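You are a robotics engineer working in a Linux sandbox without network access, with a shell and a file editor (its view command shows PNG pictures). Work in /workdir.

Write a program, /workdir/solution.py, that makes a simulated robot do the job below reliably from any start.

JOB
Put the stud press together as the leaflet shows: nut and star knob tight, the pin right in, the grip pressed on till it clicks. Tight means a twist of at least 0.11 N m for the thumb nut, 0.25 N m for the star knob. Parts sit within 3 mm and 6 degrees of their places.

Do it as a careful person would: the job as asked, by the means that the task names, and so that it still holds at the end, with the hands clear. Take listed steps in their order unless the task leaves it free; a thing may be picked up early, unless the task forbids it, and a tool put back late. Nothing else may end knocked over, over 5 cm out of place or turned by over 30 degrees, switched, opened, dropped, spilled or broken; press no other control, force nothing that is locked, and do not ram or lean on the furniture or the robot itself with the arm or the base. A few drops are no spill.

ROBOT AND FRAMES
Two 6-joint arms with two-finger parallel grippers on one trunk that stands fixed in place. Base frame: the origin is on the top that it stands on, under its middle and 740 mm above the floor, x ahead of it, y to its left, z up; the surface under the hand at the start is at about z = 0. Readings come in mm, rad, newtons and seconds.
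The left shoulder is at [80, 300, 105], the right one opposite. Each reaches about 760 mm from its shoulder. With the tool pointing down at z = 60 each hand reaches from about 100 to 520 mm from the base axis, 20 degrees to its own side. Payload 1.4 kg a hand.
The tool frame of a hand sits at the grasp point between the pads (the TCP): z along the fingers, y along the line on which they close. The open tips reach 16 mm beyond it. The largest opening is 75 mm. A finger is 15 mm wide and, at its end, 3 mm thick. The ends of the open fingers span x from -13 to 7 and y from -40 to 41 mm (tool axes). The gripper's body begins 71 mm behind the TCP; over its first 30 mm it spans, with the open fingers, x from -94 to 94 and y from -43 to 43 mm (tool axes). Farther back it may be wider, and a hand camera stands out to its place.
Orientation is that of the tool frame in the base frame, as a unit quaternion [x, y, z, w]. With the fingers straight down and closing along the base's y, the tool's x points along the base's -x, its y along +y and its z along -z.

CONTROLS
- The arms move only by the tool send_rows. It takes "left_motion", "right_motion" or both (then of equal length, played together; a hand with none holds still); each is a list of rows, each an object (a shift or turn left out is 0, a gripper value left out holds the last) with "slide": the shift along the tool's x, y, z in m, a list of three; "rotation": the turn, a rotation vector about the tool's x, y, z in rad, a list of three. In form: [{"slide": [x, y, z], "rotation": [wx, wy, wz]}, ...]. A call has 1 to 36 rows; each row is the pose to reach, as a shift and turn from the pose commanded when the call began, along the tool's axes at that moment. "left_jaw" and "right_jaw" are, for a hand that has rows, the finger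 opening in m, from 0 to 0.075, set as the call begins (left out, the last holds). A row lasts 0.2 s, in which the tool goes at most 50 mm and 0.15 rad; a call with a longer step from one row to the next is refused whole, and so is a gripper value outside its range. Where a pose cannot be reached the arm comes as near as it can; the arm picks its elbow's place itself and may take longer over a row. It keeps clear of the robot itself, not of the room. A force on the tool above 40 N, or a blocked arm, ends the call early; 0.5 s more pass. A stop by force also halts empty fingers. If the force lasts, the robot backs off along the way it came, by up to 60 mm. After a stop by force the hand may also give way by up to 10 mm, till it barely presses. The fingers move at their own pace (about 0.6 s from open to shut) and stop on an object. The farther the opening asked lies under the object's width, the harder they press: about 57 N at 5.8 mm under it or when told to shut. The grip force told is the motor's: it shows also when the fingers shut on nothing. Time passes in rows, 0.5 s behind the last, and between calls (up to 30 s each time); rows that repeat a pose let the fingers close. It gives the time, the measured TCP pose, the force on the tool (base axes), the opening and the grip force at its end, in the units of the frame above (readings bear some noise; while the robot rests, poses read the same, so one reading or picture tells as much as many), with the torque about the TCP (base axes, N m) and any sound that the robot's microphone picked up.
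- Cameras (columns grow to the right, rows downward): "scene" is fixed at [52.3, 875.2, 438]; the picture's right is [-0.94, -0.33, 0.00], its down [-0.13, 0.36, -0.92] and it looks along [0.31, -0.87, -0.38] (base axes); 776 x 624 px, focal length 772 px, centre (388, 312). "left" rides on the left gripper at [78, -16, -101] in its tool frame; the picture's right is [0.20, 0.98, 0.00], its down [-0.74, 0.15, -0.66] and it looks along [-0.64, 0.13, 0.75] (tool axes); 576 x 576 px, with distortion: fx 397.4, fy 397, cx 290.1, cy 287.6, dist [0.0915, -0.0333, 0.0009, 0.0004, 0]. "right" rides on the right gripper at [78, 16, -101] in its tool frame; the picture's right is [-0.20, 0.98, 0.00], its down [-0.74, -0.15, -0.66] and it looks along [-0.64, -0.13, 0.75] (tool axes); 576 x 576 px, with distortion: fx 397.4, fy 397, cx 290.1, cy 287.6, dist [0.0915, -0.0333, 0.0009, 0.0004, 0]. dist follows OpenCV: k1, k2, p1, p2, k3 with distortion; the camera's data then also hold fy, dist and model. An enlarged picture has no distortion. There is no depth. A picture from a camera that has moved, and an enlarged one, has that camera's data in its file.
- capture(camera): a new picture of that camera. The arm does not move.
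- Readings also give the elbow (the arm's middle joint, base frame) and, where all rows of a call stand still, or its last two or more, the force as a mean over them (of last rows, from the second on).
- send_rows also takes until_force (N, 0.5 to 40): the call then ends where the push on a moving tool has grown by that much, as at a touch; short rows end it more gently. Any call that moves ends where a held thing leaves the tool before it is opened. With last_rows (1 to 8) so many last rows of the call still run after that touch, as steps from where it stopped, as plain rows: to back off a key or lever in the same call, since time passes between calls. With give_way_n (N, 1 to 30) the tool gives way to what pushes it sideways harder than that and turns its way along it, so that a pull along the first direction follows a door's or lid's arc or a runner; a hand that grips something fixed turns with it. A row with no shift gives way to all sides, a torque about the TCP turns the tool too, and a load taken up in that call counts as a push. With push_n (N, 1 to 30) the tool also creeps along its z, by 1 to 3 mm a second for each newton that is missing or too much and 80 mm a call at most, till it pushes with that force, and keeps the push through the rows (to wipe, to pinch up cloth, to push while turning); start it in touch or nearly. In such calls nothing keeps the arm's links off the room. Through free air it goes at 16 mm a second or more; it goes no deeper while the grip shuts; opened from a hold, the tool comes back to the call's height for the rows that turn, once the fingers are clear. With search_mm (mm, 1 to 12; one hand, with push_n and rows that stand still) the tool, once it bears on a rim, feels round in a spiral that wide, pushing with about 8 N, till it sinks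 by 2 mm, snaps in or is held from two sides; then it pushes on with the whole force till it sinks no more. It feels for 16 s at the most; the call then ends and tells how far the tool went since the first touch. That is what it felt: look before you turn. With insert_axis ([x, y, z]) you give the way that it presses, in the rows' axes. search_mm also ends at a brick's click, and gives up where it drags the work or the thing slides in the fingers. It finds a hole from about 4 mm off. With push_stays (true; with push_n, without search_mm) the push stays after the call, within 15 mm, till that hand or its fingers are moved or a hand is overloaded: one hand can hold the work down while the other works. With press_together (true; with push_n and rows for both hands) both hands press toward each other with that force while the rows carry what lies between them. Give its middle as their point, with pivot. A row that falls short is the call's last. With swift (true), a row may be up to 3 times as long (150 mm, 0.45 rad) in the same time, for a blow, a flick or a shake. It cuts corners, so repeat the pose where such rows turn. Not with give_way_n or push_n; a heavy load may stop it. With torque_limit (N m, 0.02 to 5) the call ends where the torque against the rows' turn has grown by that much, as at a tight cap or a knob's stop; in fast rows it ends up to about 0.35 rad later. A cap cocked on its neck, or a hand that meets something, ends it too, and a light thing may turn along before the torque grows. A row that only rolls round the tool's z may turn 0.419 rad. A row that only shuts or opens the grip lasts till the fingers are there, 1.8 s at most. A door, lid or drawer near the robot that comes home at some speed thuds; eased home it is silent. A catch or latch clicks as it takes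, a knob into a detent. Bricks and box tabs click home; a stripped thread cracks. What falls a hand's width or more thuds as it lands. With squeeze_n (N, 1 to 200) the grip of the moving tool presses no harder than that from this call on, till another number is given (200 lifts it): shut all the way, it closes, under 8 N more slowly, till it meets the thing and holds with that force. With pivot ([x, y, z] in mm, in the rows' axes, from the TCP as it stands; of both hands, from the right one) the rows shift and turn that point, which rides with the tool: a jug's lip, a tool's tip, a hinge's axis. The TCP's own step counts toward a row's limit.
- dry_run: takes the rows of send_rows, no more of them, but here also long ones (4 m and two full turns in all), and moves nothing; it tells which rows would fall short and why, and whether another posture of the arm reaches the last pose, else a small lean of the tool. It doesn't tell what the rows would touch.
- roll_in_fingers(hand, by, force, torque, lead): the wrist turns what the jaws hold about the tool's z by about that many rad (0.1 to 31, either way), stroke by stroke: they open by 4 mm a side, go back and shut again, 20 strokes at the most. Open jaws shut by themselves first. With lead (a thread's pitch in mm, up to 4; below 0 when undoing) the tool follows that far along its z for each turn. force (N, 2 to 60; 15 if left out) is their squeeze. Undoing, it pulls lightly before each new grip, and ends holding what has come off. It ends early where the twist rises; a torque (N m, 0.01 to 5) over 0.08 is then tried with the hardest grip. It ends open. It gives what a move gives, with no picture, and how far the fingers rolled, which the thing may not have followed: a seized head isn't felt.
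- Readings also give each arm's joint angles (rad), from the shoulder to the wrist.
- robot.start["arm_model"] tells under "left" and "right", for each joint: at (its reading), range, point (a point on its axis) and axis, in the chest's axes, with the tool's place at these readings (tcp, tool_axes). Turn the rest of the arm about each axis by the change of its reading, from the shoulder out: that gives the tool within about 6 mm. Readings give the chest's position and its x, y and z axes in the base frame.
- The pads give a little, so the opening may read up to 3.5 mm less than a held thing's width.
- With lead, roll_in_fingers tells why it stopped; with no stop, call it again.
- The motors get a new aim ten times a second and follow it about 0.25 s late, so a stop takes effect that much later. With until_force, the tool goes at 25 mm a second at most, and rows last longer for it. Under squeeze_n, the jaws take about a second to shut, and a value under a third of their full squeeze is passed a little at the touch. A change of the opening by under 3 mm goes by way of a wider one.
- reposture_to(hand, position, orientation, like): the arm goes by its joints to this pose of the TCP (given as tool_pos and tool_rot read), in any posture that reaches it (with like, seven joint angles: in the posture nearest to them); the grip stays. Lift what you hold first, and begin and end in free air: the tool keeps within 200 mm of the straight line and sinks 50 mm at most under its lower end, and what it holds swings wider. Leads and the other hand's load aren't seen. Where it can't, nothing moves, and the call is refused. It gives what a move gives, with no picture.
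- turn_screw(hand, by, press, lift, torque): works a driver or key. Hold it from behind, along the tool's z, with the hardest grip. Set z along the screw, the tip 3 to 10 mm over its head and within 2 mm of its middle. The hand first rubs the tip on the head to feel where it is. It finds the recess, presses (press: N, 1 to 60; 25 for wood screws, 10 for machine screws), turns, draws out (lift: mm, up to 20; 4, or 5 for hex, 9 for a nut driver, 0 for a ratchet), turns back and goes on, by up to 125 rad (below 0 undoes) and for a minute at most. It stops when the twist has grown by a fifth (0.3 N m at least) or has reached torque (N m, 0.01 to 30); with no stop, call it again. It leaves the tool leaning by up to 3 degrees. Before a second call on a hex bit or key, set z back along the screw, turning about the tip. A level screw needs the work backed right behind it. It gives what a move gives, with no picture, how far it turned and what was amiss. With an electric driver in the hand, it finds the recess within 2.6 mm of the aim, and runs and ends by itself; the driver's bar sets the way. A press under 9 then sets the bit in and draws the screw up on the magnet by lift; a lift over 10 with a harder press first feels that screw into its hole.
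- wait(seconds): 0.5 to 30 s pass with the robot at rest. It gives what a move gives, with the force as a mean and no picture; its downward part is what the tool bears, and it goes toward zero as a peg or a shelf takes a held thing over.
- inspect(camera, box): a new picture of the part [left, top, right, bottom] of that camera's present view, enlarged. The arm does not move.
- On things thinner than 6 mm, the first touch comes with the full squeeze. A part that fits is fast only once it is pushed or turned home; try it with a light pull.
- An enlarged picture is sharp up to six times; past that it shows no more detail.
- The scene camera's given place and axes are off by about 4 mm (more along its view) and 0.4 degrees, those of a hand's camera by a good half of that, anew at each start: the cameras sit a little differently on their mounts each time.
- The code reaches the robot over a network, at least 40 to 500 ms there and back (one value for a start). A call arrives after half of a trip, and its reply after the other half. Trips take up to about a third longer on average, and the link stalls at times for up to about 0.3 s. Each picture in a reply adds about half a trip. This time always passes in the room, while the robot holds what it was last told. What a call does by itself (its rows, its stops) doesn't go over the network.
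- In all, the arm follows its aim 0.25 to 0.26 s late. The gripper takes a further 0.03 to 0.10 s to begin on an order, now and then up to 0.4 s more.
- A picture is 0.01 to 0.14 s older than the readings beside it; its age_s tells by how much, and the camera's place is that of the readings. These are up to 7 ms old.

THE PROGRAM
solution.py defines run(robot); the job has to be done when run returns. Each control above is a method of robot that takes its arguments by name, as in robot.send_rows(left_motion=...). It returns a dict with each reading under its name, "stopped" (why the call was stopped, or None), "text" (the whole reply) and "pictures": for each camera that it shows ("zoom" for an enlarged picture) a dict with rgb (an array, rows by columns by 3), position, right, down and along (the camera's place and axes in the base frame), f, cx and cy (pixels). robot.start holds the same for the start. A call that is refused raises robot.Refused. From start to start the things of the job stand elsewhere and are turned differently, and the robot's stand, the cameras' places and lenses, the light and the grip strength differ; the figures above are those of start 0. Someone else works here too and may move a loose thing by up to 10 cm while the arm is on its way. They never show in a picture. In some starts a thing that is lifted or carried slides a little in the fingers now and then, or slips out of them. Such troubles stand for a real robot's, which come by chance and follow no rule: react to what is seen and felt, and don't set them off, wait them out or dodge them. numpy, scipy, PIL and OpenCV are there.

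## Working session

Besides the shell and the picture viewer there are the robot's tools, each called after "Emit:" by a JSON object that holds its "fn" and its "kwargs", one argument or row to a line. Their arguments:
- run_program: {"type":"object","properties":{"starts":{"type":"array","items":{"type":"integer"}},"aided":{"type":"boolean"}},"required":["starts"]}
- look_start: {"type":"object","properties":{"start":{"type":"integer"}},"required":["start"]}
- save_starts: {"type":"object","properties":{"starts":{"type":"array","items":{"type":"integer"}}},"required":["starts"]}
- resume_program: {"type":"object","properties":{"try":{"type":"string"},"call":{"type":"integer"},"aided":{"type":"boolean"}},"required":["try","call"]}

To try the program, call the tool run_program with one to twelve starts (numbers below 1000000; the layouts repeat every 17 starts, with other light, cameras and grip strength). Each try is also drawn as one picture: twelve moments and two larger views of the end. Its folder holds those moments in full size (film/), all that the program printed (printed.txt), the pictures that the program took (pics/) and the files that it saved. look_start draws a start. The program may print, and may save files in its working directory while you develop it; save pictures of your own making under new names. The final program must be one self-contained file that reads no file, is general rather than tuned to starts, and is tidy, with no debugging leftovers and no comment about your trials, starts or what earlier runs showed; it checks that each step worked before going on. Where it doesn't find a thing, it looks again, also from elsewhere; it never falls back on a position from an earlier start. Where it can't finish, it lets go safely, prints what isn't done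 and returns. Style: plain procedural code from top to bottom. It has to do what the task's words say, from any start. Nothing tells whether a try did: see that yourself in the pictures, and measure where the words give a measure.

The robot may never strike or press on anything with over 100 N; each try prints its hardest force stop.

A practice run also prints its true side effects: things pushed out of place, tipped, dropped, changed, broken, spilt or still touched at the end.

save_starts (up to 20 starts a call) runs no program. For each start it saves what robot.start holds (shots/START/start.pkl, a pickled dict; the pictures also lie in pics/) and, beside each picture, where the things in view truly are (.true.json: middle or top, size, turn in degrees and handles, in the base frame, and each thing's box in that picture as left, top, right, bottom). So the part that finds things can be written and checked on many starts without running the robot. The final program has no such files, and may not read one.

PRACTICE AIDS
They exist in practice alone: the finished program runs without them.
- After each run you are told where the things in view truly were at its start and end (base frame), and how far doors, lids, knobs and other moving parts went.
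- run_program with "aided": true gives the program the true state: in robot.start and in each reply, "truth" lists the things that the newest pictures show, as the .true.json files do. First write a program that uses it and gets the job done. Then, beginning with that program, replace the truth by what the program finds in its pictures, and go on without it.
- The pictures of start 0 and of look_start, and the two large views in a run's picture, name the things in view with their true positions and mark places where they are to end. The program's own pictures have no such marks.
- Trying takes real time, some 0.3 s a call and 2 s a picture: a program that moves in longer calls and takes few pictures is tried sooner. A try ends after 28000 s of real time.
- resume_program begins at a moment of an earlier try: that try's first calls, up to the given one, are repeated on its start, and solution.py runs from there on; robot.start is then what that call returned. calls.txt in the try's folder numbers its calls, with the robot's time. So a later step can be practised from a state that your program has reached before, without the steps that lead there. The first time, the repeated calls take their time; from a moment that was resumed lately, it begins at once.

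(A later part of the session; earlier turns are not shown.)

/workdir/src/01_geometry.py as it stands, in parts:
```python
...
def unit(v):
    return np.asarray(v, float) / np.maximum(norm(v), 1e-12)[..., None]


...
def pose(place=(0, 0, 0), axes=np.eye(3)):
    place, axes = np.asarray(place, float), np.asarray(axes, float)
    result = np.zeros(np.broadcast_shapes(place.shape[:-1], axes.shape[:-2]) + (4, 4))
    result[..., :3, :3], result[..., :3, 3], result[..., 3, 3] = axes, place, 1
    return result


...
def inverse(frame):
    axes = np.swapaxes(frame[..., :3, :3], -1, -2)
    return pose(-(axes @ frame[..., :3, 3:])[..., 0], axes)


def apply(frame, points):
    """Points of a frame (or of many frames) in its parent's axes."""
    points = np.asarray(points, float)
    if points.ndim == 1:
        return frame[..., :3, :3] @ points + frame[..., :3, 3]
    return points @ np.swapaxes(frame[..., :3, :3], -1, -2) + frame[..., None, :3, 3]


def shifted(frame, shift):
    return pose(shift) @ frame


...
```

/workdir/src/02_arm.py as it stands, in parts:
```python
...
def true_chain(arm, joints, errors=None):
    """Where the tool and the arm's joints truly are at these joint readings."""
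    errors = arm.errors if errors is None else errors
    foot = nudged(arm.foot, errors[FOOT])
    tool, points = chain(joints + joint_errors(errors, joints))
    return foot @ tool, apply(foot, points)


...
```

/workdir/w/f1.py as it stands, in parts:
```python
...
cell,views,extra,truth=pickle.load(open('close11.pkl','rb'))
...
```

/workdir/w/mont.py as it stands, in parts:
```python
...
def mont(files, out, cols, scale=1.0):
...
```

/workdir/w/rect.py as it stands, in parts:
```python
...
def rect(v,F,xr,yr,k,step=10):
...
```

```bash
cd /workdir && cat src/06_parts.py src/07_fitting.py build.py w/devlog.py w/exp_close.py
```

```text
# ---------------------------------------------------------------- the press and its parts
# The press's frame: on the bench under the column, x toward the die, z up.

BED, SHOULDER, HEAD_HEIGHT = 24.0, 104.0, 40.0
STUD_X, PIVOT_X, BORE_X, PIVOT_Z = 42.0, 54.0, 90.0, 83.0


def star_lobes():
    lobe = np.r_[[(0, 0), (10.0, -7.27), (13.0, -5.6)], arc((15.6, 0), 4.4, -68, 68, 8), [(13.0, 5.6), (10.0, 7.27)]]
    return [apply(turn(Z, 72 * DEG * k), prism(lobe, 12, 25)) for k in range(5)]


def press_shapes():
    bed = np.r_[arc((-28, 26), 14, 87, 180, 8), arc((-28, -26), 14, 180, 273, 8), arc((92, 0), 34, -87, 87, 18)]
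    beam = np.r_[arc((-16, 12), 6, 90, 180, 5), arc((-16, -12), 6, 180, 270, 5), arc((88, 0), 18, -90, 90, 16)]
    cheek = np.r_[[(PIVOT_X - 16, HEAD_HEIGHT), (PIVOT_X + 16, HEAD_HEIGHT)], arc((PIVOT_X, PIVOT_Z), 13, 0, 180, 16)]
    bar = np.r_[arc((0, 0), 11, 90, 270, 16), [(120, -7), (120, 7)]]
    return {
        "base": new_shape(
            [prism(bed, 0, BED), box((-16, 16), (-16, 16), (BED, SHOULDER)),
             box((-11, 11), (-11, 11), (SHOULDER, SHOULDER + 39)), lathe([(4, 143), (4, 154)]),
             lathe([(3, BED), (3, BED + 14)], (STUD_X, 0)),
             box((-62, -42), (-12, 12), (0, 8)), box((125, 146), (-12, 12), (0, 8))],
            [rim(arc((BORE_X, 0), 5.4), BED, 1)], 2.5),
        "die": new_shape([lathe([(5, 0), (5, 10)]), lathe([(10, 10), (10, 20.8), (8.8, 22)])],
                         [rim(arc((0, 0), 6.5), 22, 1)]),
        "guide": new_shape([box((-18, 18), (-12, 12), (0, 4)), box((18, 22), (-26, 26), (0, 20))],
                           [rim(arc((0, 0), 3.6), 4, 1), rim(arc((0, 0), 3.6), 0, -1)]),
        "nut": new_shape([lathe([(6, 0), (6, 12)]), lathe([(10.3, 12), (10.3, 24)])],
                         [rim(arc((0, 0), 3), 24, 1), rim(arc((0, 0), 3), 0, -1)]),
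        "head": new_shape(
            [prism(beam, 0, HEAD_HEIGHT), prism(cheek, 5, 13, 1), prism(cheek, -13, -5, 1)],
            [rim(outline, level, facing) for level, facing in ((0, -1), (HEAD_HEIGHT, 1))
             for outline in (arc((BORE_X, 0), 6.5), 11.5 * np.array([(1, 1), (1, -1), (-1, -1), (-1, 1)]))]
            + [rim(arc((PIVOT_X, PIVOT_Z), 4.5), 13 * side, side, 1) for side in (1, -1)], 2.0),
        "knob": new_shape([lathe([(13, 0), (13, 7)]), lathe([(9, 7), (9, 12)])] + star_lobes()),
        "spring": new_shape([lathe([(9.3, 0.5), (9.3, 25.5)])],
                            [rim(arc((0, 0), 7.3), 25, 1), rim(arc((0, 0), 7.3), 1, -1)]),
        "ram": new_shape([lathe([(6, 0), (6, 100)]), lathe([(11.5, 100), (11.5, 107), (10.5, 108)])]),
        "lever": new_shape(
            [prism(bar, -4, 4, 1), prism([(22, -9), (32, -16), (40, -16), (50, -8)], -4, 4, 1),
             lathe([(9, 120), (9, 126)], axis=0), lathe([(6, 126), (6, 158), (4.5, 160)], axis=0)],
            [rim(arc((0, 0), 4.5), 4 * side, side, 1) for side in (1, -1)], 2.0),
        "pin": new_shape([lathe([(3, 0), (4, 1.5), (4, 31)]), lathe([(7.5, 31), (7.5, 42), (6.5, 43)])]),
        "grip": new_shape([lathe([(10.7, 0), (10.7, 75), (8.5, 79), (5, 80)])], [rim(arc((0, 0), 6.2), 0, -1)]),
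        "block": new_shape([box((-68, 68), (-25, 25), (0, 36))], spacing=3.0),
        "rest": new_shape([box((-40, -22), (-45, 45), (0, 12)), box((22, 40), (-45, 45), (0, 12)),
                           box((-22, 22), (-6, 6), (0, 5))], spacing=3.0),
    }
# ---------------------------------------------------------------- fitting shapes to pictures

def shading(view):
    """The picture in a form in which steps of brightness and of colour count alike."""
    if getattr(view, "shades", None) is None:
        logs = np.log(cv2.GaussianBlur(view.rgb.astype(np.float32), (0, 0), 0.9) + 14)
        view.shades = logs + 0.8 * (logs - logs.mean(axis=2, keepdims=True))
    return view.shades


def unblocked(view, points, screens):
    """Which points lie in the picture and behind none of the screens, given as (shape, pose)."""
    eye, pixels = view.pose[:3, 3], project(view, points)
    free = ((points - eye) @ view.pose[:3, 2] > 20) & (pixels > 3).all(axis=1)
    free &= (pixels < np.array(view.rgb.shape[1::-1]) - 4).all(axis=1)
    for shape, place in screens:
        back = inverse(place)
        free[free] = ~hidden(shape.solids, apply(back, eye), apply(back, points[free]))
    return free


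def seen_edges(view, shape, place, screens):
    """The rows of the shape's edge points that the view shows, and which of them are on its outline."""
    eye = apply(inverse(place), view.pose[:3, 3])
    toward = eye - shape.edges[:, :3]
    one, two = [np.sum(toward * shape.edges[:, k:k + 3], axis=1) > 0 for k in (6, 9)]
    rows = np.flatnonzero((one != two) | (one & shape.sharp))
    rows = rows[unblocked(view, apply(place, shape.edges[rows, :3]), [(shape, place), *screens])]
    return shape.edges[rows], (one != two)[rows]


def edge_scan(view, shape, place, screens, reach):
    """How strongly the picture changes across each of the shape's edges, up to so many mm to either side."""
    edges, outline = seen_edges(view, shape, place, screens)
    if len(edges) < 8:
        return None
    points = apply(place, edges[:, :3])
    pixels = project(view, points)
    along = project(view, points + 0.1 * edges[:, 3:6] @ place[:3, :3].T) - pixels
    scale = view.focal[0] / np.median(norm(points - view.pose[:3, 3]))
    weight = edges[:, 12] * norm(along) / (0.1 * scale) * np.where(outline, 1.0, 0.6)
    along = unit(along)
    across = along[:, ::-1] * [-1, 1]
    stride = max(1.0, reach * scale / 25)
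    offsets = stride * np.arange(-int(reach * scale / stride) - 4, int(reach * scale / stride) + 5)
    shades = shading(view) if stride < 1.5 else cv2.GaussianBlur(shading(view), (0, 0), 0.6 * stride)
    spots = pixels[:, None] + across[:, None] * offsets[:, None]
    limit = np.array(view.rgb.shape[1::-1]) - 1
    strips = np.array([sample(shades, np.clip(spots + side * stride * along[:, None], 0, limit))
                       for side in (-3, -1.5, 0, 1.5, 3)])
    mean = strips.mean(axis=0)
    change = norm(mean[:, 2:] - mean[:, :-2]) - 0.35 * norm(strips[3] - strips[1])[:, 1:-1]
    change = np.maximum(change, 0)
    before, middle, after = change[:, :-2], change[:, 1:-1], change[:, 2:]
    peak = (middle >= before) & (middle > after)
    offsets = offsets[2:-2] + stride * np.where(peak, 0.5 * (before - after) / np.minimum(before + after - 2 * middle, -1e-6), 0)
    floor = 0.035 + 2 * np.percentile(change, 35)
    strength = peak * middle ** 3 / (middle ** 3 + floor ** 3) * (0.6 + 0.4 * np.minimum(middle / 0.4, 1))
    return Record(view=view, points=edges[:, :3], pixels=pixels, across=across, offsets=offsets / scale,
                  strength=strength, weight=weight, scale=scale, outline=outline)


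def edge_travel(scan, places):
    """How many mm each scanned point has gone across its edge when the shape takes these poses."""
    return np.sum((project(scan.view, apply(places, scan.points)) - scan.pixels) * scan.across, axis=-1) / scan.scale


def fit_shape(shape, place, sights, spread, reaches=(4.0, 1.5, 0.8), prior=None):
    """Moves a shape till its edges lie on those in the pictures.

    sights are (view, screens); spread's columns are the steps (see nudged) by which the pose may well be off from
    the prior one.
    """
    prior = place if prior is None else prior
    state = np.linalg.lstsq(spread, difference(place, prior), rcond=None)[0]
    for reach in reaches:
        scans = [scan for view, screens in sights if (scan := edge_scan(view, shape, place, screens, reach))]
        for width in reach * np.array([0.7, 0.6, 0.5, 0.4, 0.32, 0.25]):
            trials = nudged(prior, (state + np.r_[[0 * state], 1e-3 * np.eye(len(state))]) @ spread.T)
            stiffness, pull = np.eye(len(state)), -state
            for scan in scans:
                travel = edge_travel(scan, trials)
                slopes, misses = (travel[1:] - travel[0]) * 1e3, scan.offsets - travel[0][:, None]
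                blur = max(width, 0.9 / scan.scale)
                odds = scan.strength * np.exp(-0.5 * (misses / blur) ** 2)
                total = odds.sum(axis=1)
                weight = scan.weight * total / (total + 0.15) / (blur ** 2 + 0.05)
                stiffness = stiffness + (slopes * weight) @ slopes.T
                pull = pull + (slopes * weight) @ ((odds * misses).sum(axis=1) / (total + 1e-9))
            state = state + np.linalg.solve(stiffness, pull)
        place = nudged(prior, spread @ state)
    return place


def edge_match(shape, place, sights):
    """The share of the shape's visible edges that the pictures bear out, and their length in mm."""
    borne, length = 0.0, 1e-6
    for view, screens in sights:
        if scan := edge_scan(view, shape, place, screens, 1.5):
            near = scan.strength * np.exp(-0.5 * (scan.offsets / max(0.45, 1.0 / scan.scale)) ** 2)
            borne, length = borne + near.max(axis=1) @ scan.weight, length + scan.weight.sum()
    return borne / length, length


def loose(shift, twist, lift=None, tilt=None):
    """A spread: mm in the level, degrees about the vertical, mm up and degrees of tilt."""
    lift, tilt = shift if lift is None else lift, twist if tilt is None else tilt
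    return np.diag([shift, shift, lift, tilt * DEG, tilt * DEG, twist * DEG])
"""python build.py [dev|final] [extra files...]: joins src/*.py into solution.py (and w/lib.py for offline use)."""
import glob,sys,re
mode=sys.argv[1] if len(sys.argv)>1 else 'lib'
text='\n\n'.join(open(f).read() for f in sorted(glob.glob('/workdir/src/*.py')))
dev=text+'\n\n'+open('/workdir/w/devlog.py').read()
open('/workdir/w/lib.py','w').write(dev)
if mode=='dev':
    open('/workdir/solution.py','w').write(dev+''.join('\n\n'+open(f).read() for f in sys.argv[2:]))
if mode=='final':
    open('/workdir/solution.py','w').write(''.join(l for l in text.splitlines(True) if '#DEV' not in l))
import os as _os, time as _time, pickle as _pickle
np.set_printoptions(precision=2, suppress=True, linewidth=220)
_LOG = open('log.txt', 'w') if '/runs/' in _os.getcwd() else None
_T0 = _time.time()
def log(*a):
    a = [f'{x:.2f}' if isinstance(x, (float, np.floating)) else x for x in a]
    print(f'[{_time.time()-_T0:.0f}]', *a, file=_LOG, flush=True)
def overlay(view, items, screens=(), crop=None, size=480, col=(0,255,255)):
    im = view.rgb[..., ::-1].copy(); o=np.zeros(2); k=size/im.shape[0]
    if crop is not None:
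        px=project(view,crop); h=np.ptp(px,axis=0).max()/2+10; c=(px.min(0)+px.max(0))/2; o=c-h; k=size/(2*h)
    else: o=o-.5+.5/k
    im=cv2.warpAffine(im,np.array([[k,0,-o[0]*k],[0,k,-o[1]*k]]),(size,size),flags=cv2.INTER_CUBIC)
    im=(255*(im/255)**.75).astype(np.uint8)
    for shape,place in items:
        e,out=seen_edges(view,shape,place,[s for s in list(screens)+list(items) if s[1] is not place])
        for p in np.round((project(view,apply(place,e[:,:3]))-o)*k).astype(int):
            if 0<=p[0]<size and 0<=p[1]<size: im[p[1]:p[1]+2,p[0]:p[0]+2]=col
    return im[::-1,::-1].copy() if view.camera!='scene' else im
def run(robot):
    S=robot.start; rng=np.random.default_rng(2)
    cell=Record(robot=robot,arms={h:new_arm(S,h) for h in HANDS},bench={},seen=[],lenses={h:new_view(S['pictures'][h],h) for h in HANDS})
    take_readings(cell,S)
    truth={t['name']:t for t in S['truth']}
    PARK=np.array([0,-.7,1.66,1.54,0,0])
    def safe(a,q0,q1,z):
        T=true_chain(a,np.linspace(q0,q1,12))[0]
        P=apply(T,np.array([[0,40,16],[0,-40,16],[100,0,-90],[-94,43,-71],[-94,-43,-71]]))
        return P[...,2].min()>z and P[...,0].max()<500 and P[...,0].min()>70
    for h in HANDS:
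        a=cell.arms[h]; follow(cell,a,[np.array([0,-.2,1.26,1.6,0,0]),PARK])
    views=[]
    for h in HANDS:
        a=cell.arms[h]; s=SIDE[h]; n=0
        while n<16:
            p=np.array([rng.uniform(150,400),s*rng.uniform(-30,380),rng.uniform(170,230)])
            az=np.arctan2(p[1]-s*300,p[0]-60)
            R=rot(Z*az)@rot([rng.uniform(-.9,.9),-rng.uniform(0,.5),0])@rot(Z*rng.uniform(-2,2))@rot(Y*np.pi)
            q=joints_for(a,pose(p,R))
            if joint_room(q)<.02 or not safe(a,a.joints,q,155) or camera_pose(a,q)[2,2]>-.7: continue
            follow(cell,a,[q]); views.append(look(cell,a)); n+=1
        follow(cell,a,[PARK])
    log(calibrate(cell,views))
    extra=[]
    for y in range(0,480,150):
        for x in range(0,600,190):
            r=robot.inspect(camera='scene',box=[x,y,x+200,y+161])
            extra.append(('scene',new_view(r['pictures']['zoom'],'scene'),None))
            truth.update({t['name']:t for t in r.get('truth',[])})
    sv=new_view(robot.capture(camera='scene')['pictures']['scene'],'scene')
    t=tints(sv.rgb,1); n,lab,st,cen=cv2.connectedComponentsWithStats((t[...,0]>.45).astype(np.uint8))
    c=meet_level(sv.pose,sight_lines(sv,cen),30); ok=(c[:,0]>150)&(c[:,0]<420)&(abs(c[:,1])<200); ok[0]=False
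    b=c[np.argmax(st[:,4]*ok)]
    truth['base']=dict(centre=[b[0],b[1],60],size=[220,0,0]); truth['base2']=dict(centre=[b[0],b[1],25],size=[90,0,0]);truth['base3']=dict(centre=[b[0],b[1]+45,120],size=[90,0,0])
    for name,t in truth.items():
        if 'type' in name or 'leaflet' in name: continue
        c=np.array(t['centre']); rad=max(t['size'])/2
        dirs=[]
        for h in (HANDS if c[1]>0 else HANDS[::-1]):
            a=cell.arms[h]
            for k in range(4):
                N=6000
                R=rot(np.c_[rng.uniform(-1.1,1.1,(N,2)),np.zeros(N)])@rot(rng.uniform(-3.2,3.2,(N,1))*Z)@rot(Y*np.pi)
                d=rng.uniform(190,330,N)+rad*.6
                inhand=apply(a.mount,np.outer(d,unit([0,-.33,1])))
                T=pose(c-(R@inhand[...,None])[...,0],R); q=joints_for(a,T)
                good=np.flatnonzero((joint_room(q)>.02)&(T[:,2,3]>165)&(SIDE[h]*T[:,1,3]>-130))
                good=[i for i in good[:150] if safe(a,a.joints,q[i],152) and safe(a,PARK,q[i],152)]
                if not good: continue
                v=unit(camera_pose(a,q[good])[:,:3,3]-c)
                sc=v[:,2] if not dirs else np.min([angle_between(v,u) for u in dirs],axis=0)
                i=np.argmax(sc)
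                if dirs and sc[i]<.3: continue
                dirs.append(v[i]); follow(cell,a,[q[good[i]]])
                full=look(cell,a); z=look(cell,a,c+rad*np.r_[np.eye(3),-np.eye(3)])
                extra.append((name,z,full))
            follow(cell,a,[PARK])
    for h in HANDS:
        a=cell.arms[h]
        for k,(pitch,roll,gap) in enumerate([(1.57,0,75),(1.57,0,20),(1.57,1.57,20),(1.57,-1.57,20),(0.5,0,20),(0.5,0,75),(0.5,1.57,75)]):
            q=joints_for(a,pose([380,SIDE[h]*150,400 if pitch>1 else 640],rot(Z*-SIDE[h]*.44)@rot(Y*pitch)@rot(Z*roll)))
            if joint_room(q)<0: log('no',k,q); continue
            follow(cell,a,[q],jaw=gap); jaws(cell,a,gap)
            px=project(sv,apply(a.tool,np.array([[-20,0,-80.]])))[0]
            w=160 if pitch>1 else 220
            r=robot.inspect(camera='scene',box=[int(v) for v in (max(0,px[0]-w),max(0,px[1]-w),min(776,px[0]+w),min(624,px[1]+w))])
            v=new_view(r['pictures']['zoom'],'scene')
            extra.append(('hand '+h,v,look(cell,a)))
        follow(cell,a,[PARK])
        follow(cell,a,[joints_for(a,pose([250,SIDE[h]*330,165],rot(Y*3.1)))])
        for gap in (75,50,35,20,10,0):
            jaws(cell,a,gap); extra.append(('fingers '+h,look(cell,a,apply(a.tool,np.array([[0,42,16],[0,-42,16],[0,0,-25.]]))),look(cell,a)))
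        follow(cell,a,[PARK],jaw=75)
    cell.robot=None
    _pickle.dump((cell,views,extra,truth),open('close.pkl','wb'))
```

View /workdir/w/leaflet_keep.png

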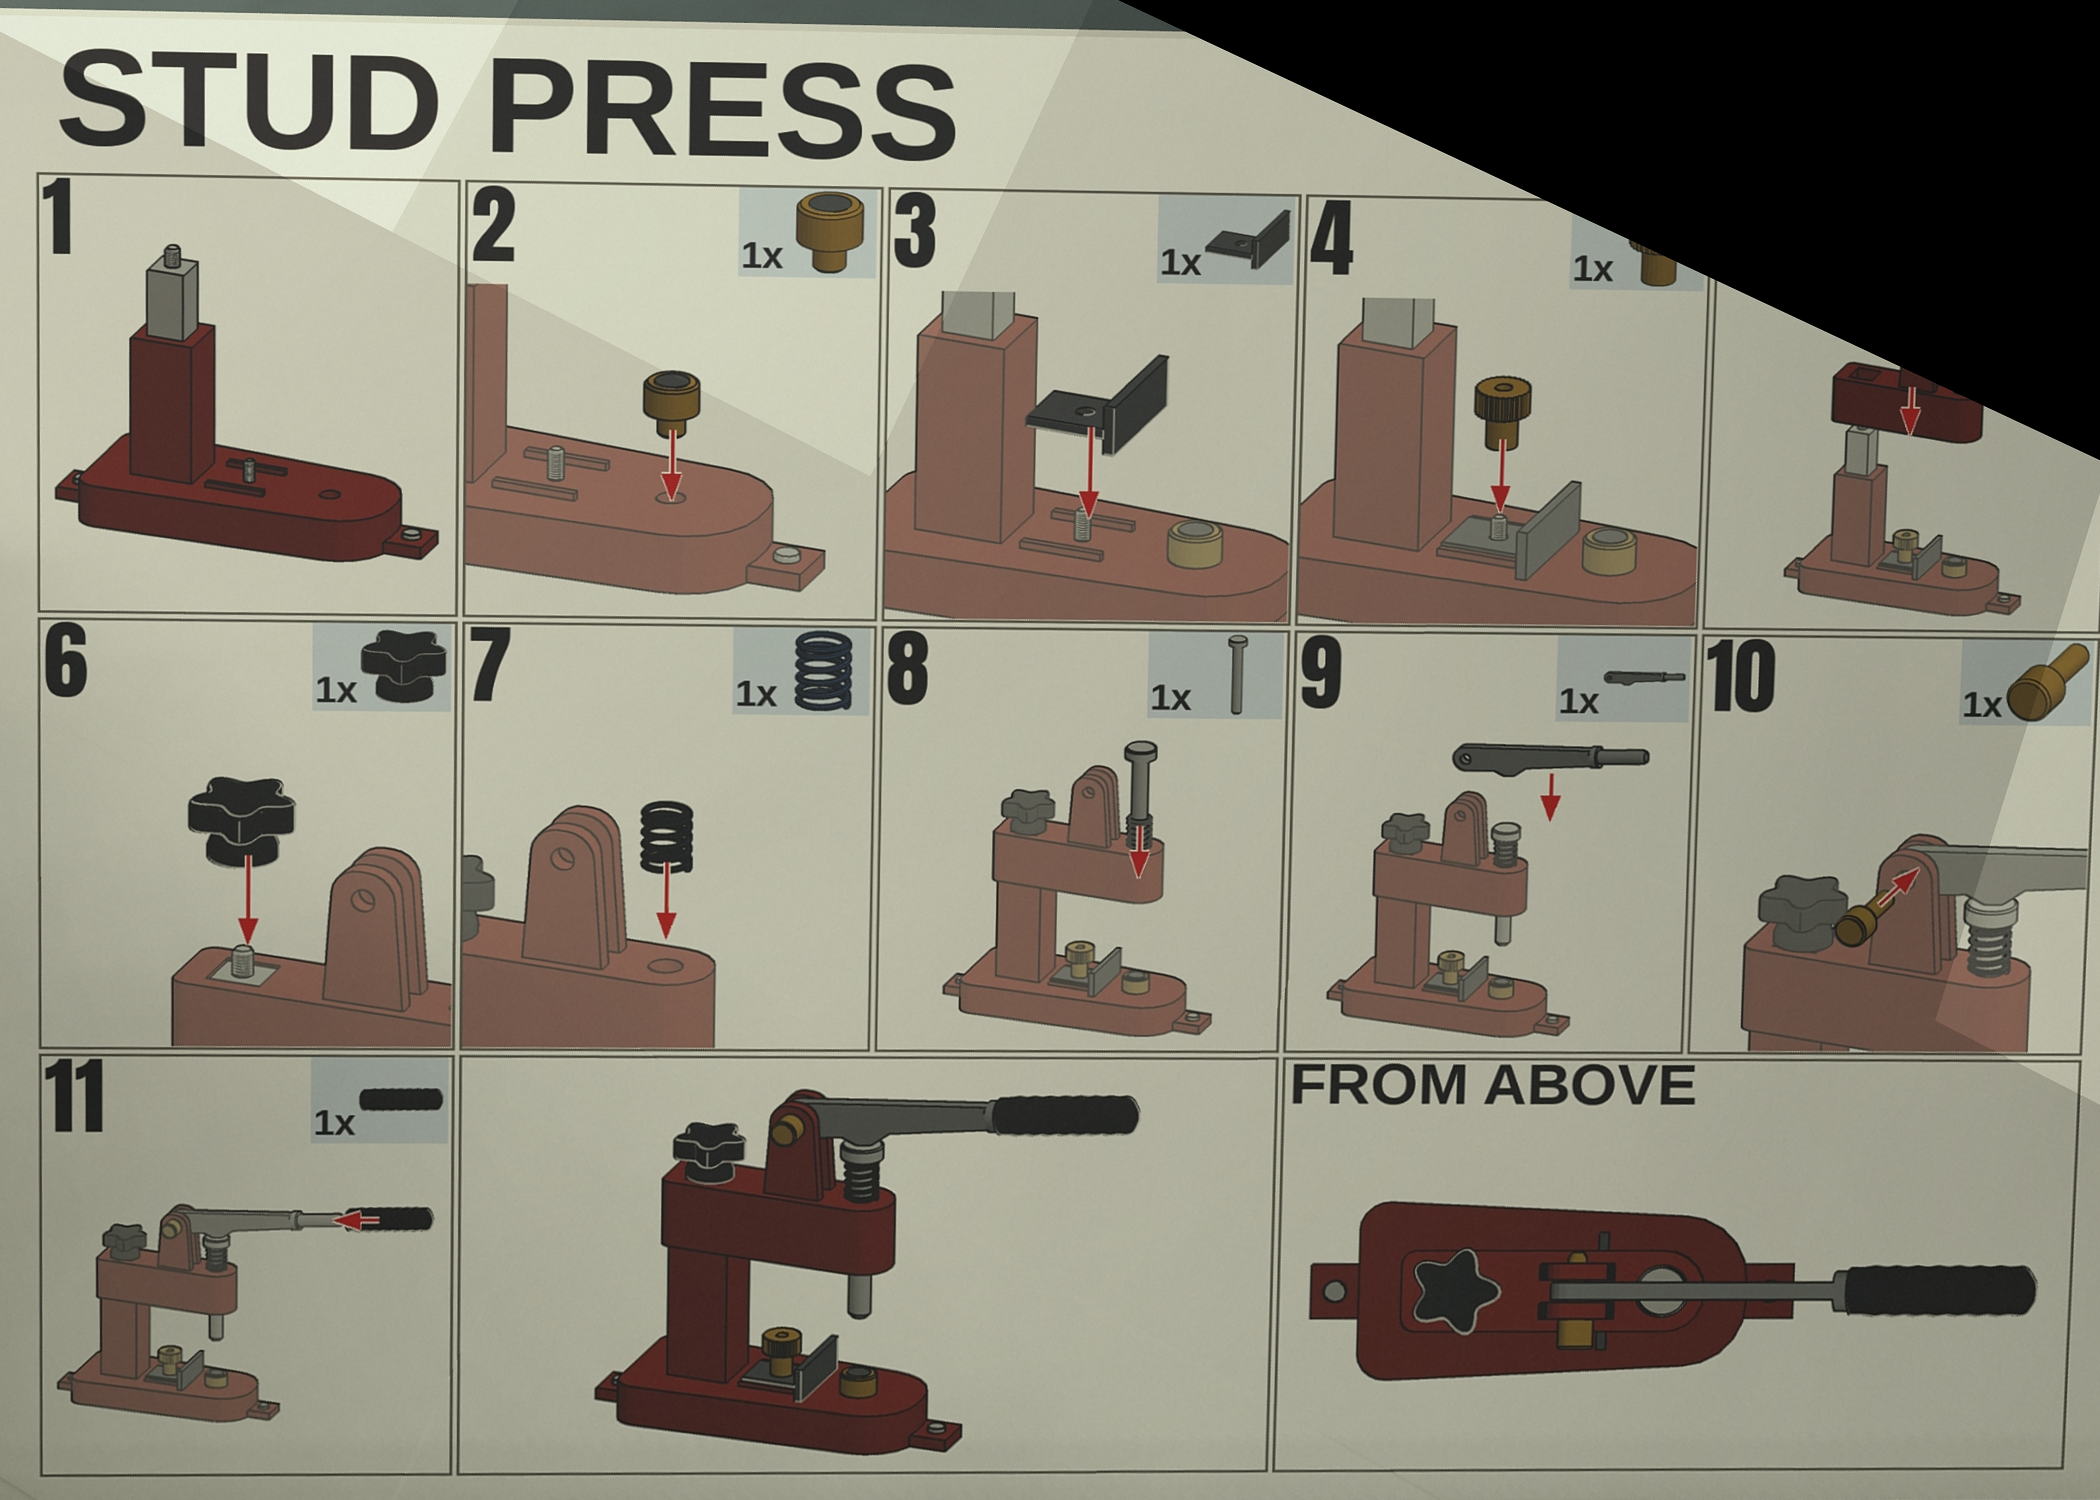

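```bash
cd /workdir && cat w/f1.py w/rect.py w/mont.py; cat w/dims.py | head -120; ls shots/0 shots/0/pics
```

```text
from lib import *
import pickle,sys
from mont import mont
cell,views,extra,truth=pickle.load(open('close11.pkl','rb'))
SH=press_shapes()
NAMES={'die':'lower die','guide':'edge guide','nut':'thumb nut','head':'press head','knob':'star knob','spring':'return spring','ram':'press ram','lever':'press lever','pin':'pivot pin','grip':'lever grip','block':'parts block','rest':'lever rest'}
def truepose(n,t):
    R=rot(Z*t['yaw']*DEG)
    if n=='lever': R=R@np.array([-Y,Z,-X]).T
    elif n=='grip': R=R@rot(X*np.pi/2)
    return pose(np.array(t['centre'])-R@SH[n].bounds.mean(0),R)
def V(n):
    k=[NAMES.get(n)] if n!='base' else ['base','base2','base3']
    if n=='lever': k+=['lever rest']
    return [e[1] for e in extra if e[0] in k]
if __name__=='__main__':
    P={}
    for n in ['nut','die','pin','spring','knob','guide','block','ram','head','lever','grip','rest']:
        T=truepose(n,truth[NAMES[n]]); S=[(v,[]) for v in V(n)]
        best=None
        for dx in (-10,-5):
          for dy in (4,9):
            F=fit_shape(SH[n],shifted(T,[dx,dy,0]),S,loose(10,5,.3,.2),(8,5,3,1.5,.8)); m=edge_match(SH[n],F,S)[0]
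            if best is None or m>best[0]: best=(m,F)
        m,F=best; P[n]=F; d=difference(F,T); print(n,round(m,2),d[:3],d[3:]/DEG)
    c=truth['base']['centre']; S=[(v,[]) for v in V('base')[:8]]; best=None
    for yaw in (-100,-110,-120):
        T=pose([c[0]-5,c[1]+8,0],rot(Z*yaw*DEG))@pose([-42,0,0])
        F=fit_shape(SH['base'],T,S,loose(10,10,.3,.2),(12,12,8,5,3,1.5,.8)); m=edge_match(SH['base'],F,S)[0]
        if best is None or m>best[0]: best=(m,F)
    P['base']=best[1]; print(best)
    pickle.dump(P,open('P11.pkl','wb'))
from f1 import *
P=pickle.load(open('P11.pkl','rb'))
def rect(v,F,xr,yr,k,step=10):
    x,y=np.meshgrid(np.arange(xr[0],xr[1],1/k),np.arange(yr[1],yr[0],-1/k))
    im=sample(v.rgb,project(v,apply(F,np.dstack([x,y,0*x]))))[...,::-1]
    im=(255*(im/255)**.7).astype(np.uint8).copy(); g=im.copy()
    for a in range(-300,300,step):
        cv2.line(g,(int((a-xr[0])*k),0),(int((a-xr[0])*k),3000),(255,255,0),1); cv2.line(g,(0,int((yr[1]-a)*k)),(3000,int((yr[1]-a)*k)),(255,255,0),1)
    im=cv2.addWeighted(im,.7,g,.3,0)
    for a in range(-300,300,step):
        cv2.putText(im,str(a),(int((a-xr[0])*k)+1,10),0,.35,(255,255,255),1); cv2.putText(im,str(a),(0,int((yr[1]-a)*k)-1),0,.35,(255,255,255),1)
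    return im
def best(n,d,vs=None):
    vs=vs or V(n); c=apply(P[n],SH[n].middle)
    return sorted(vs,key=lambda v:-unit(v.pose[:3,3]-c)@P[n][:3,:3]@d)
XZ=pose(axes=np.array([X,Z,-Y]).T)
import sys, cv2, numpy as np
def mont(files, out, cols, scale=1.0):
    ims=[cv2.imread(f) if isinstance(f,str) else f for f in files]
    ims=[cv2.resize(i,None,fx=scale,fy=scale,interpolation=cv2.INTER_AREA) for i in ims]
    h=max(i.shape[0] for i in ims); w=max(i.shape[1] for i in ims)
    rows=(len(ims)+cols-1)//cols
    M=np.zeros((rows*h,cols*w,3),np.uint8)
    for k,i in enumerate(ims):
        M[(k//cols)*h:(k//cols)*h+i.shape[0],(k%cols)*w:(k%cols)*w+i.shape[1]]=i
        if isinstance(files[k],str):
            cv2.putText(M,files[k][-28:],((k%cols)*w+3,(k//cols)*h+12),0,0.42,(0,255,255),1)
    cv2.imwrite(out,M)
if __name__=='__main__':
    mont(sys.argv[4:],sys.argv[1],int(sys.argv[2]),float(sys.argv[3]))
import os; os.environ['OMP_NUM_THREADS']='1';os.environ['OPENBLAS_NUM_THREADS']='1'
from f1 import *
cv2.setNumThreads(1)
P=pickle.load(open('P11.pkl','rb'))
SQ=np.array([(1, 1), (1, -1), (-1, -1), (-1, 1)])
def rsq(hx,hy,r): return np.concatenate([arc((sx*(hx-r),sy*(hy-r)),r,a,a+90,3) for sx,sy,a in((1,1,0),(-1,1,90),(-1,-1,180),(1,-1,270))])
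def base(p):
    bed = np.r_[arc((p.x0+p.r0, p.y0-p.r0), p.r0, 87, 180, 8), arc((p.x0+p.r0, p.r0-p.y0), p.r0, 180, 273, 8), arc((p.x1-p.r1, p.r1-p.y1), p.r1, -87, 0, 9),arc((p.x1-p.r1, p.y1-p.r1), p.r1, 0,87, 9)]
    return new_shape([prism(bed, 0, p.bed), prism(rsq(p.cx,p.cy,2),p.bed,p.sh), box((-p.t, p.t), (-p.t, p.t), (p.sh,p.tt)), lathe([(p.sr, p.tt), (p.sr, p.st-1),(p.sr-1,p.st)]),
        lathe([(p.nr, p.bed), (p.nr, p.nt-.8),(p.nr-.8,p.nt)], (p.nx, 0)),box((p.l0, p.x0), (-p.lw, p.lw), (0, p.lh)), box((p.x1-2, p.l1), (-p.lw, p.lw), (0, p.lh))]
        +[box((p.ra,p.rb),(s*p.ri,s*p.ro),(p.bed,p.rt)) for s in(1,-1)],[rim(arc((p.hx, 0), p.hr), p.bed, 1)], 2.5)
def head(p):
    beam = np.r_[arc((p.x0+p.r0, p.w-p.r0), p.r0, 90, 180, 5), arc((p.x0+p.r0, p.r0-p.w), p.r0, 180, 270, 5), arc((p.x1-p.w, 0), p.w, -90, 90, 16)]
    cheek = np.r_[[(p.ca, p.h), (p.cb, p.h)], arc((p.cx, p.ct-p.cr), p.cr, 0, 180, 16)]
    return new_shape([prism(beam, 0, p.h), prism(cheek, p.ci, p.co, 1), prism(cheek, -p.co, -p.ci, 1)],
            [rim(o,p.h,1) for o in (arc((p.bx, 0), p.br), p.sq*SQ)]+ [rim(arc((p.px,p.pz), p.pr), p.co * s, s, 1) for s in (1, -1)], 2.0)
def lever(p):
    bar = np.r_[arc((0, 0), p.r, 90, 270, 16), [(p.c0, p.lo), (p.c0, p.hi)]]
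    return new_shape([prism(bar, -p.t, p.t, 1), prism([(p.a, -9), (p.b, p.d), (p.c, p.d), (p.e, -9)], -p.t, p.t, 1),
             lathe([(p.cr, p.c0), (p.cr, p.c1)], axis=0), lathe([(p.tr, p.c1), (p.tr, p.te-p.tc), (p.tr2, p.te)], axis=0)],[rim(arc((0, 0), p.hr), p.t * s, s, 1) for s in (1, -1)], 2.0)
def knob(p):
    lobe = np.r_[[(0, 0), (p.ri*.809, -p.ri*.588)], arc((p.R-p.lr, 0), p.lr, -68, 68, 8), [(p.ri*.809, p.ri*.588)]]
    top=lobe*(1-p.ch/p.R)
    return new_shape([lathe([(p.hr, 0), (p.hr, p.hh)]), lathe([(p.nr, p.hh), (p.nr, p.z0)])]+[apply(turn(Z, 72 * DEG * k), np.r_[prism(lobe, p.z0+p.c0, p.z1-p.ch),prism(top,p.z0,p.z1)]) for k in range(5)])
M={'base':(base,dict(x0=-42,y0=40,r0=14,x1=126,y1=34,r1=32,bed=24,cx=16,cy=16,sh=104,t=10,tt=141,sr=4,st=153,nr=3,nt=38,nx=42,l0=-62,l1=146,lw=12,lh=8,ra=28,rb=58,ri=13,ro=15,rt=26,hx=90,hr=5.5)),
'head':(head,dict(x0=-21,r0=6,w=18,x1=107,ca=38,cb=70,h=38,cx=54,ct=96,cr=13,ci=5,co=13,bx=90,br=6.5,sq=11,px=54,pz=83,pr=4.5)),
'lever':(lever,dict(r=11,c0=120,c1=126,lo=-7,hi=7,t=4,a=22,b=32,c=40,d=-16,e=50,cr=9,tr=6,te=160,tc=2,tr2=4.5,hr=4.5)),
'knob':(knob,dict(ri=12.4,R=20,lr=4.4,hr=13,hh=7,nr=9,z0=12,z1=25,ch=1.5,c0=1.5)),
'die':(lambda p:new_shape([lathe([(p.r, 10), (p.r, p.z1), (p.r2, p.z2)])],[rim(arc((0, 0), p.g), p.z2, 1)]),dict(r=10,z1=20.8,r2=8.8,z2=22,g=6.5)),
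'guide':(lambda p:new_shape([box((p.a, p.b), (-p.w, p.w), (0, p.t)), box((p.b, p.c), (-p.W, p.W), (0, p.h))],[rim(arc((0, 0), p.r), p.t, 1)]),dict(a=-18,b=18,c=22,w=12,t=4,W=26,h=20,r=3.6)),
'nut':(lambda p:new_shape([lathe([(p.a, 0), (p.a, p.z)]), lathe([(p.r, p.z), (p.r, p.h)])],[rim(arc((0, 0), p.g), p.h, 1)]),dict(a=6,z=12,r=10.3,h=24,g=3)),
'spring':(lambda p:new_shape([lathe([(p.r-.7,p.z0),(p.r, p.z0+1), (p.r, p.z1-1),(p.r-.7,p.z1)])],[rim(arc((0, 0), p.g), p.z1, 1)]),dict(r=9.3,z0=0,z1=26,g=7.3)),
'ram':(lambda p:new_shape([lathe([(p.r, 32), (p.r, p.z)]), lathe([(p.R, p.z), (p.R, p.z1), (p.R2, p.z2)])]),dict(r=6,z=100,R=11.5,z1=107,R2=10.5,z2=108)),
'pin':(lambda p:new_shape([lathe([(p.r0, 0), (p.r, p.z0), (p.r, p.z)]), lathe([(p.R, p.z), (p.R, p.z1), (p.R2, p.z2)])]),dict(r0=3,z0=1.5,r=4,z=31,R=7.5,z1=42,R2=6.5,z2=43)),
'grip':(lambda p:new_shape([lathe([(p.r, 0), (p.r, p.z1), (p.r2, p.z2), (p.r3, p.z3)])], [rim(arc((0, 0), p.g), 0, -1)]),dict(r=10.7,z1=75,r2=8.5,z2=79,r3=5,z3=80,g=6.2)),
}
def score(sh,vs,Ts,w):
    b=l=0
    for v,T in zip(vs,Ts):
        s=edge_scan(v,sh,T,[],2*w+.3)
        if s: b+=(s.strength*np.exp(-.5*(s.offsets/w)**2)).max(1)@s.weight; l+=s.weight.sum()
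    return b/l
for n in sys.argv[1:]:
    f,p=M[n]; vs=V(n); T=P[n]
    if n=='base': vs=vs[::3]+vs[1::3]
    for w in (1.2,.8,.5,.35,.25):
        sh=f(Record(**p)); T=fit_shape(sh,T,[(v,[]) for v in vs],loose(3,3,.01,.005) if n not in('lever','grip') else loose(3,3),(3*w,2*w),prior=pose(np.r_[T[:2,3],{'die':26,'ram':4}.get(n,0)],rot(Z*np.arctan2(T[1,0],T[0,0]))) if n not in('lever','grip') else None)
        Ts=[fit_shape(sh,T,[(v,[])],loose(.1,.01),(2*w,)) for v in vs]
        for k in p:
            ds=np.array([-1.2,-.5,0,.5,1.2])*w; sc=np.array([score(f(Record(**{**p,k:p[k]+d})),vs,Ts,w) for d in ds])-.0005*(ds/w)**2
            c=np.polyfit(ds,sc,2); p[k]+=np.clip(-c[1]/2/c[0],-1.2*w,1.2*w) if c[0]<0 else ds[sc.argmax()]
    print(n,round(sc.max(),2),' '.join(f'{k}={v:.1f}' for k,v in p.items()),flush=True)
    mont([overlay(v,[(sh,t)]) for v,t in zip(vs,Ts)][:8],f'd_{n}.png',4)
shots/0:
pics
start.pkl

shots/0/pics:
000_left.json
000_left.png
000_left.true.json
000_right.json
000_right.png
000_right.true.json
000_scene.json
000_scene.png
000_scene.true.json
```

```bash
cd /workdir/w && cat > g1.py <<'E'
from f1 import *
print([(i,e[0]) for i,e in enumerate(extra) if e[0].startswith(('hand','fing'))])
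mont([e[1].rgb[...,::-1] for e in extra if e[0]=='hand left'],'m.png',4,.62)
mont([e[k].rgb[...,::-1] for k in (1,2) for e in extra if e[0]=='fingers right'],'m2.png',4,.8)
E
python3 g1.py
```

```text
[(118, 'hand left'), (119, 'hand left'), (120, 'hand left'), (121, 'hand left'), (122, 'hand left'), (123, 'hand left'), (124, 'hand left'), (125, 'fingers left'), (126, 'fingers left'), (127, 'fingers left'), (128, 'fingers left'), (129, 'fingers left'), (130, 'fingers left'), (131, 'hand right'), (132, 'hand right'), (133, 'hand right'), (134, 'hand right'), (135, 'hand right'), (136, 'hand right'), (137, 'hand right'), (138, 'fingers right'), (139, 'fingers right'), (140, 'fingers right'), (141, 'fingers right'), (142, 'fingers right'), (143, 'fingers right')]
```

View /workdir/w/m.png

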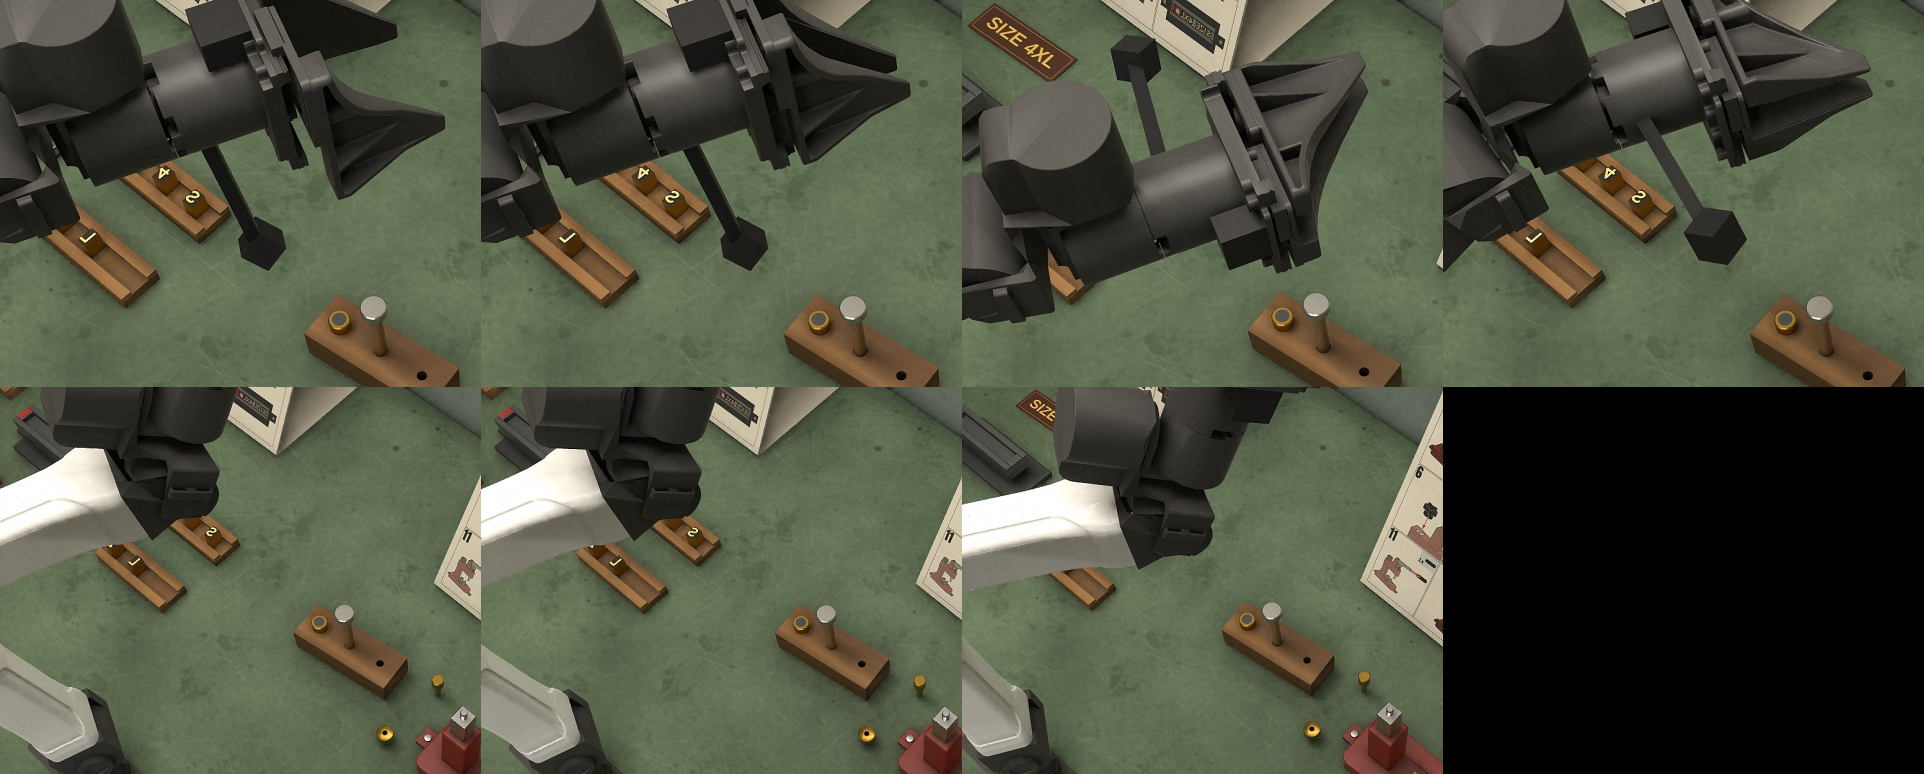

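View /workdir/w/m2.png

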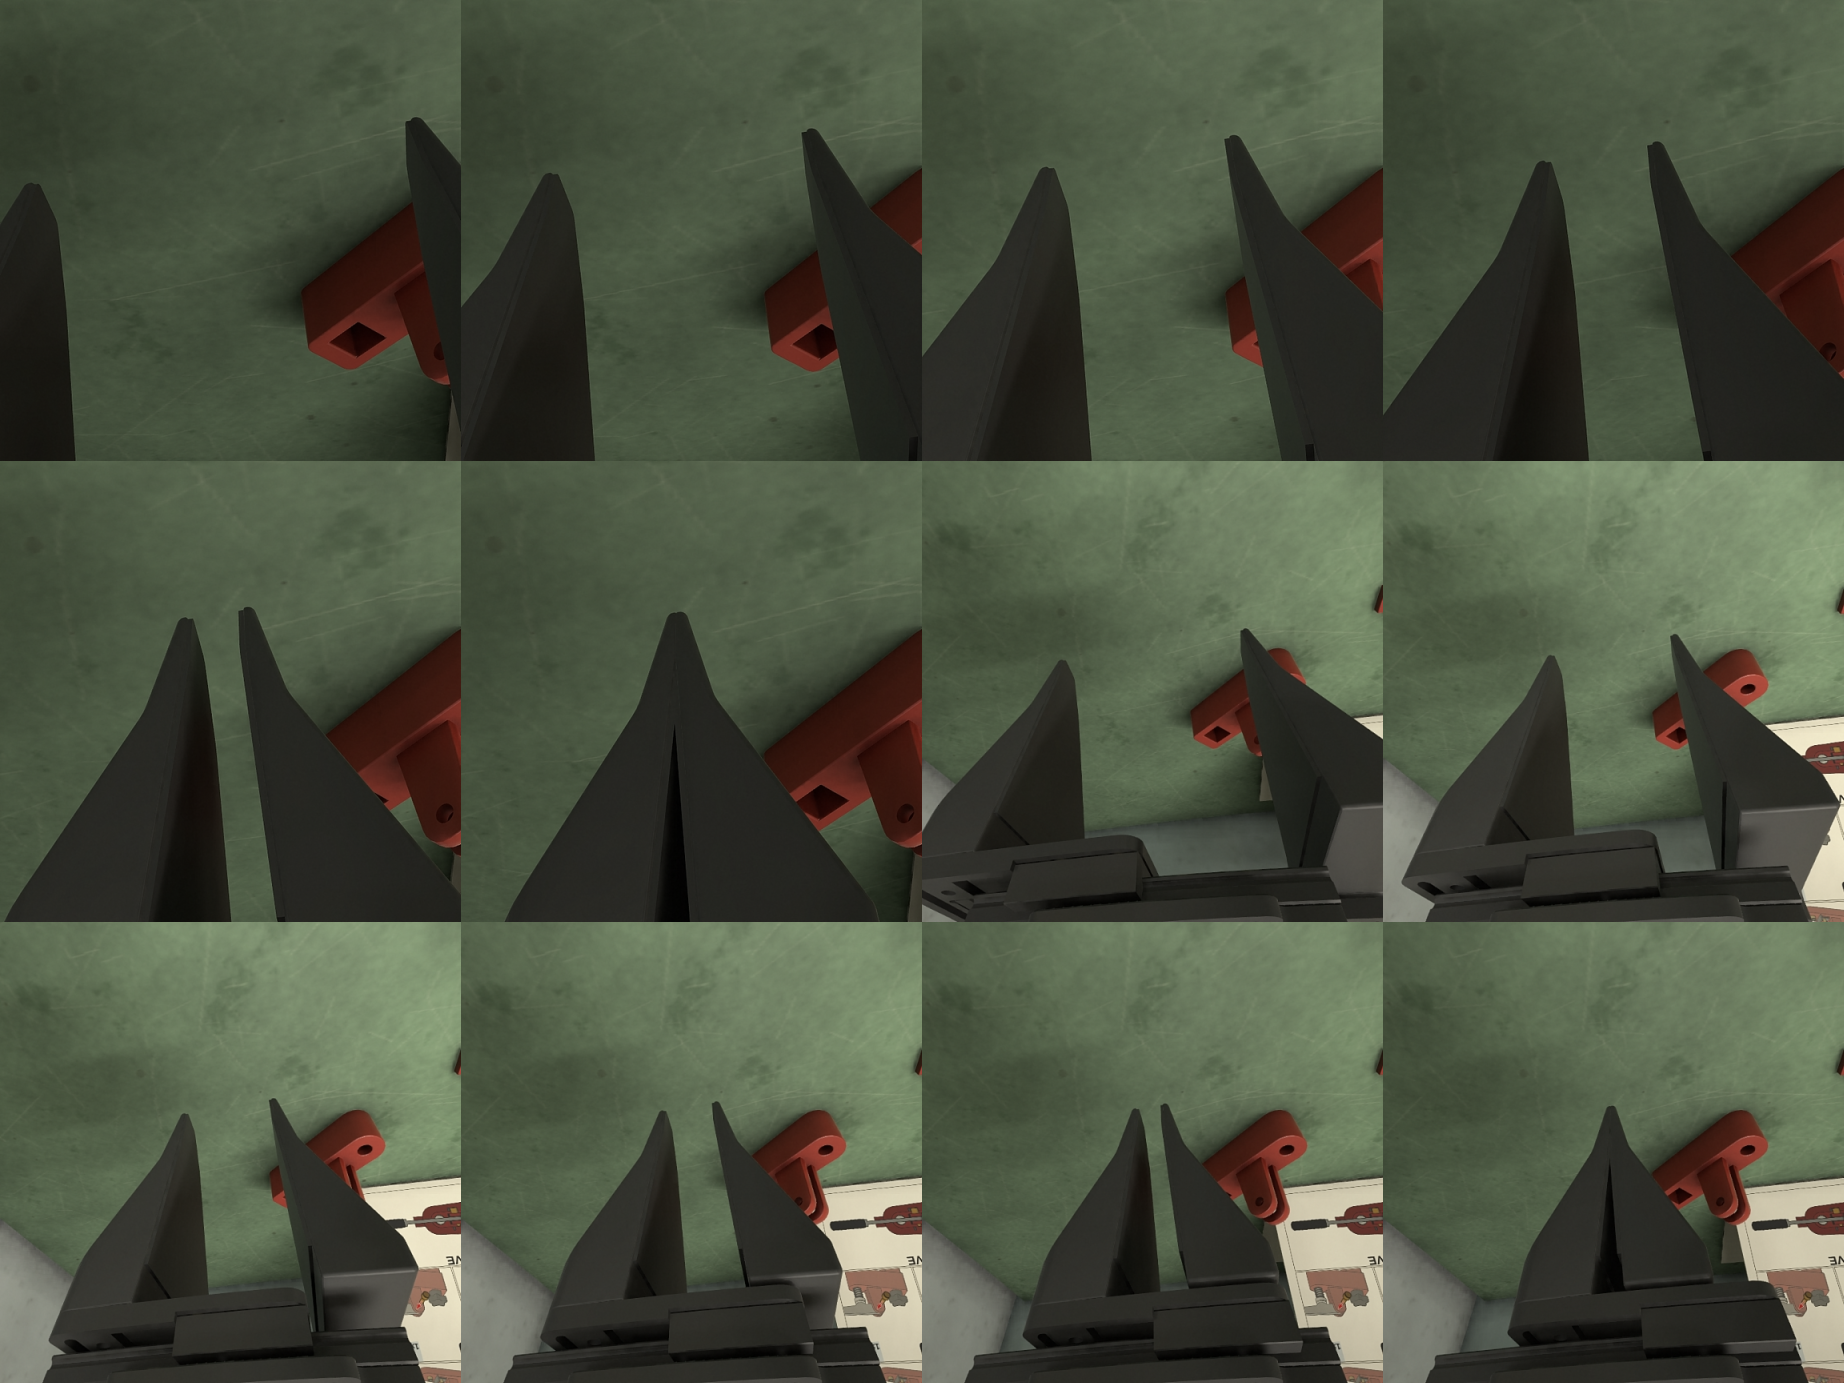

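```bash
cd /workdir/w && cat > g1.py <<'E'
from rect import *
ims=[]
for i in (118,119,120,121,131,132,133,134):
    n,v,h=extra[i]; a=cell.arms[h.camera]; T=true_chain(a,h.joints)[0]
    v.pose=shifted(v.pose,[-8,6,0])
    d=unit(apply(inverse(T),v.pose[:3,3])-[-20,0,-60]); print(i,d,h.gap)
    if abs(d[1])>abs(d[0]): F=T@pose([0,np.sign(d[1])*h.gap/2,0],np.array([Z,X,Y]).T); ims.append(rect(v,F,(-230,40),(-120,110),2.3,20))
    else: F=T@pose([0,0,0],np.array([Z,Y,-X]).T); ims.append(rect(v,F,(-230,40),(-115,115),2.3,20))
mont(ims,'m.png',3)
E
python3 g1.py
```

```text
118 [-0.75 -0.65 -0.11] 75.0
119 [-0.75 -0.65 -0.11] 19.5
120 [-0.62  0.77 -0.11] 19.5
121 [ 0.64 -0.76 -0.1 ] 19.5
131 [-0.89  0.13 -0.44] 75.0
132 [-0.89  0.12 -0.44] 20.1
133 [ 0.15  0.89 -0.42] 20.1
134 [-0.1  -0.9  -0.43] 20.1
```

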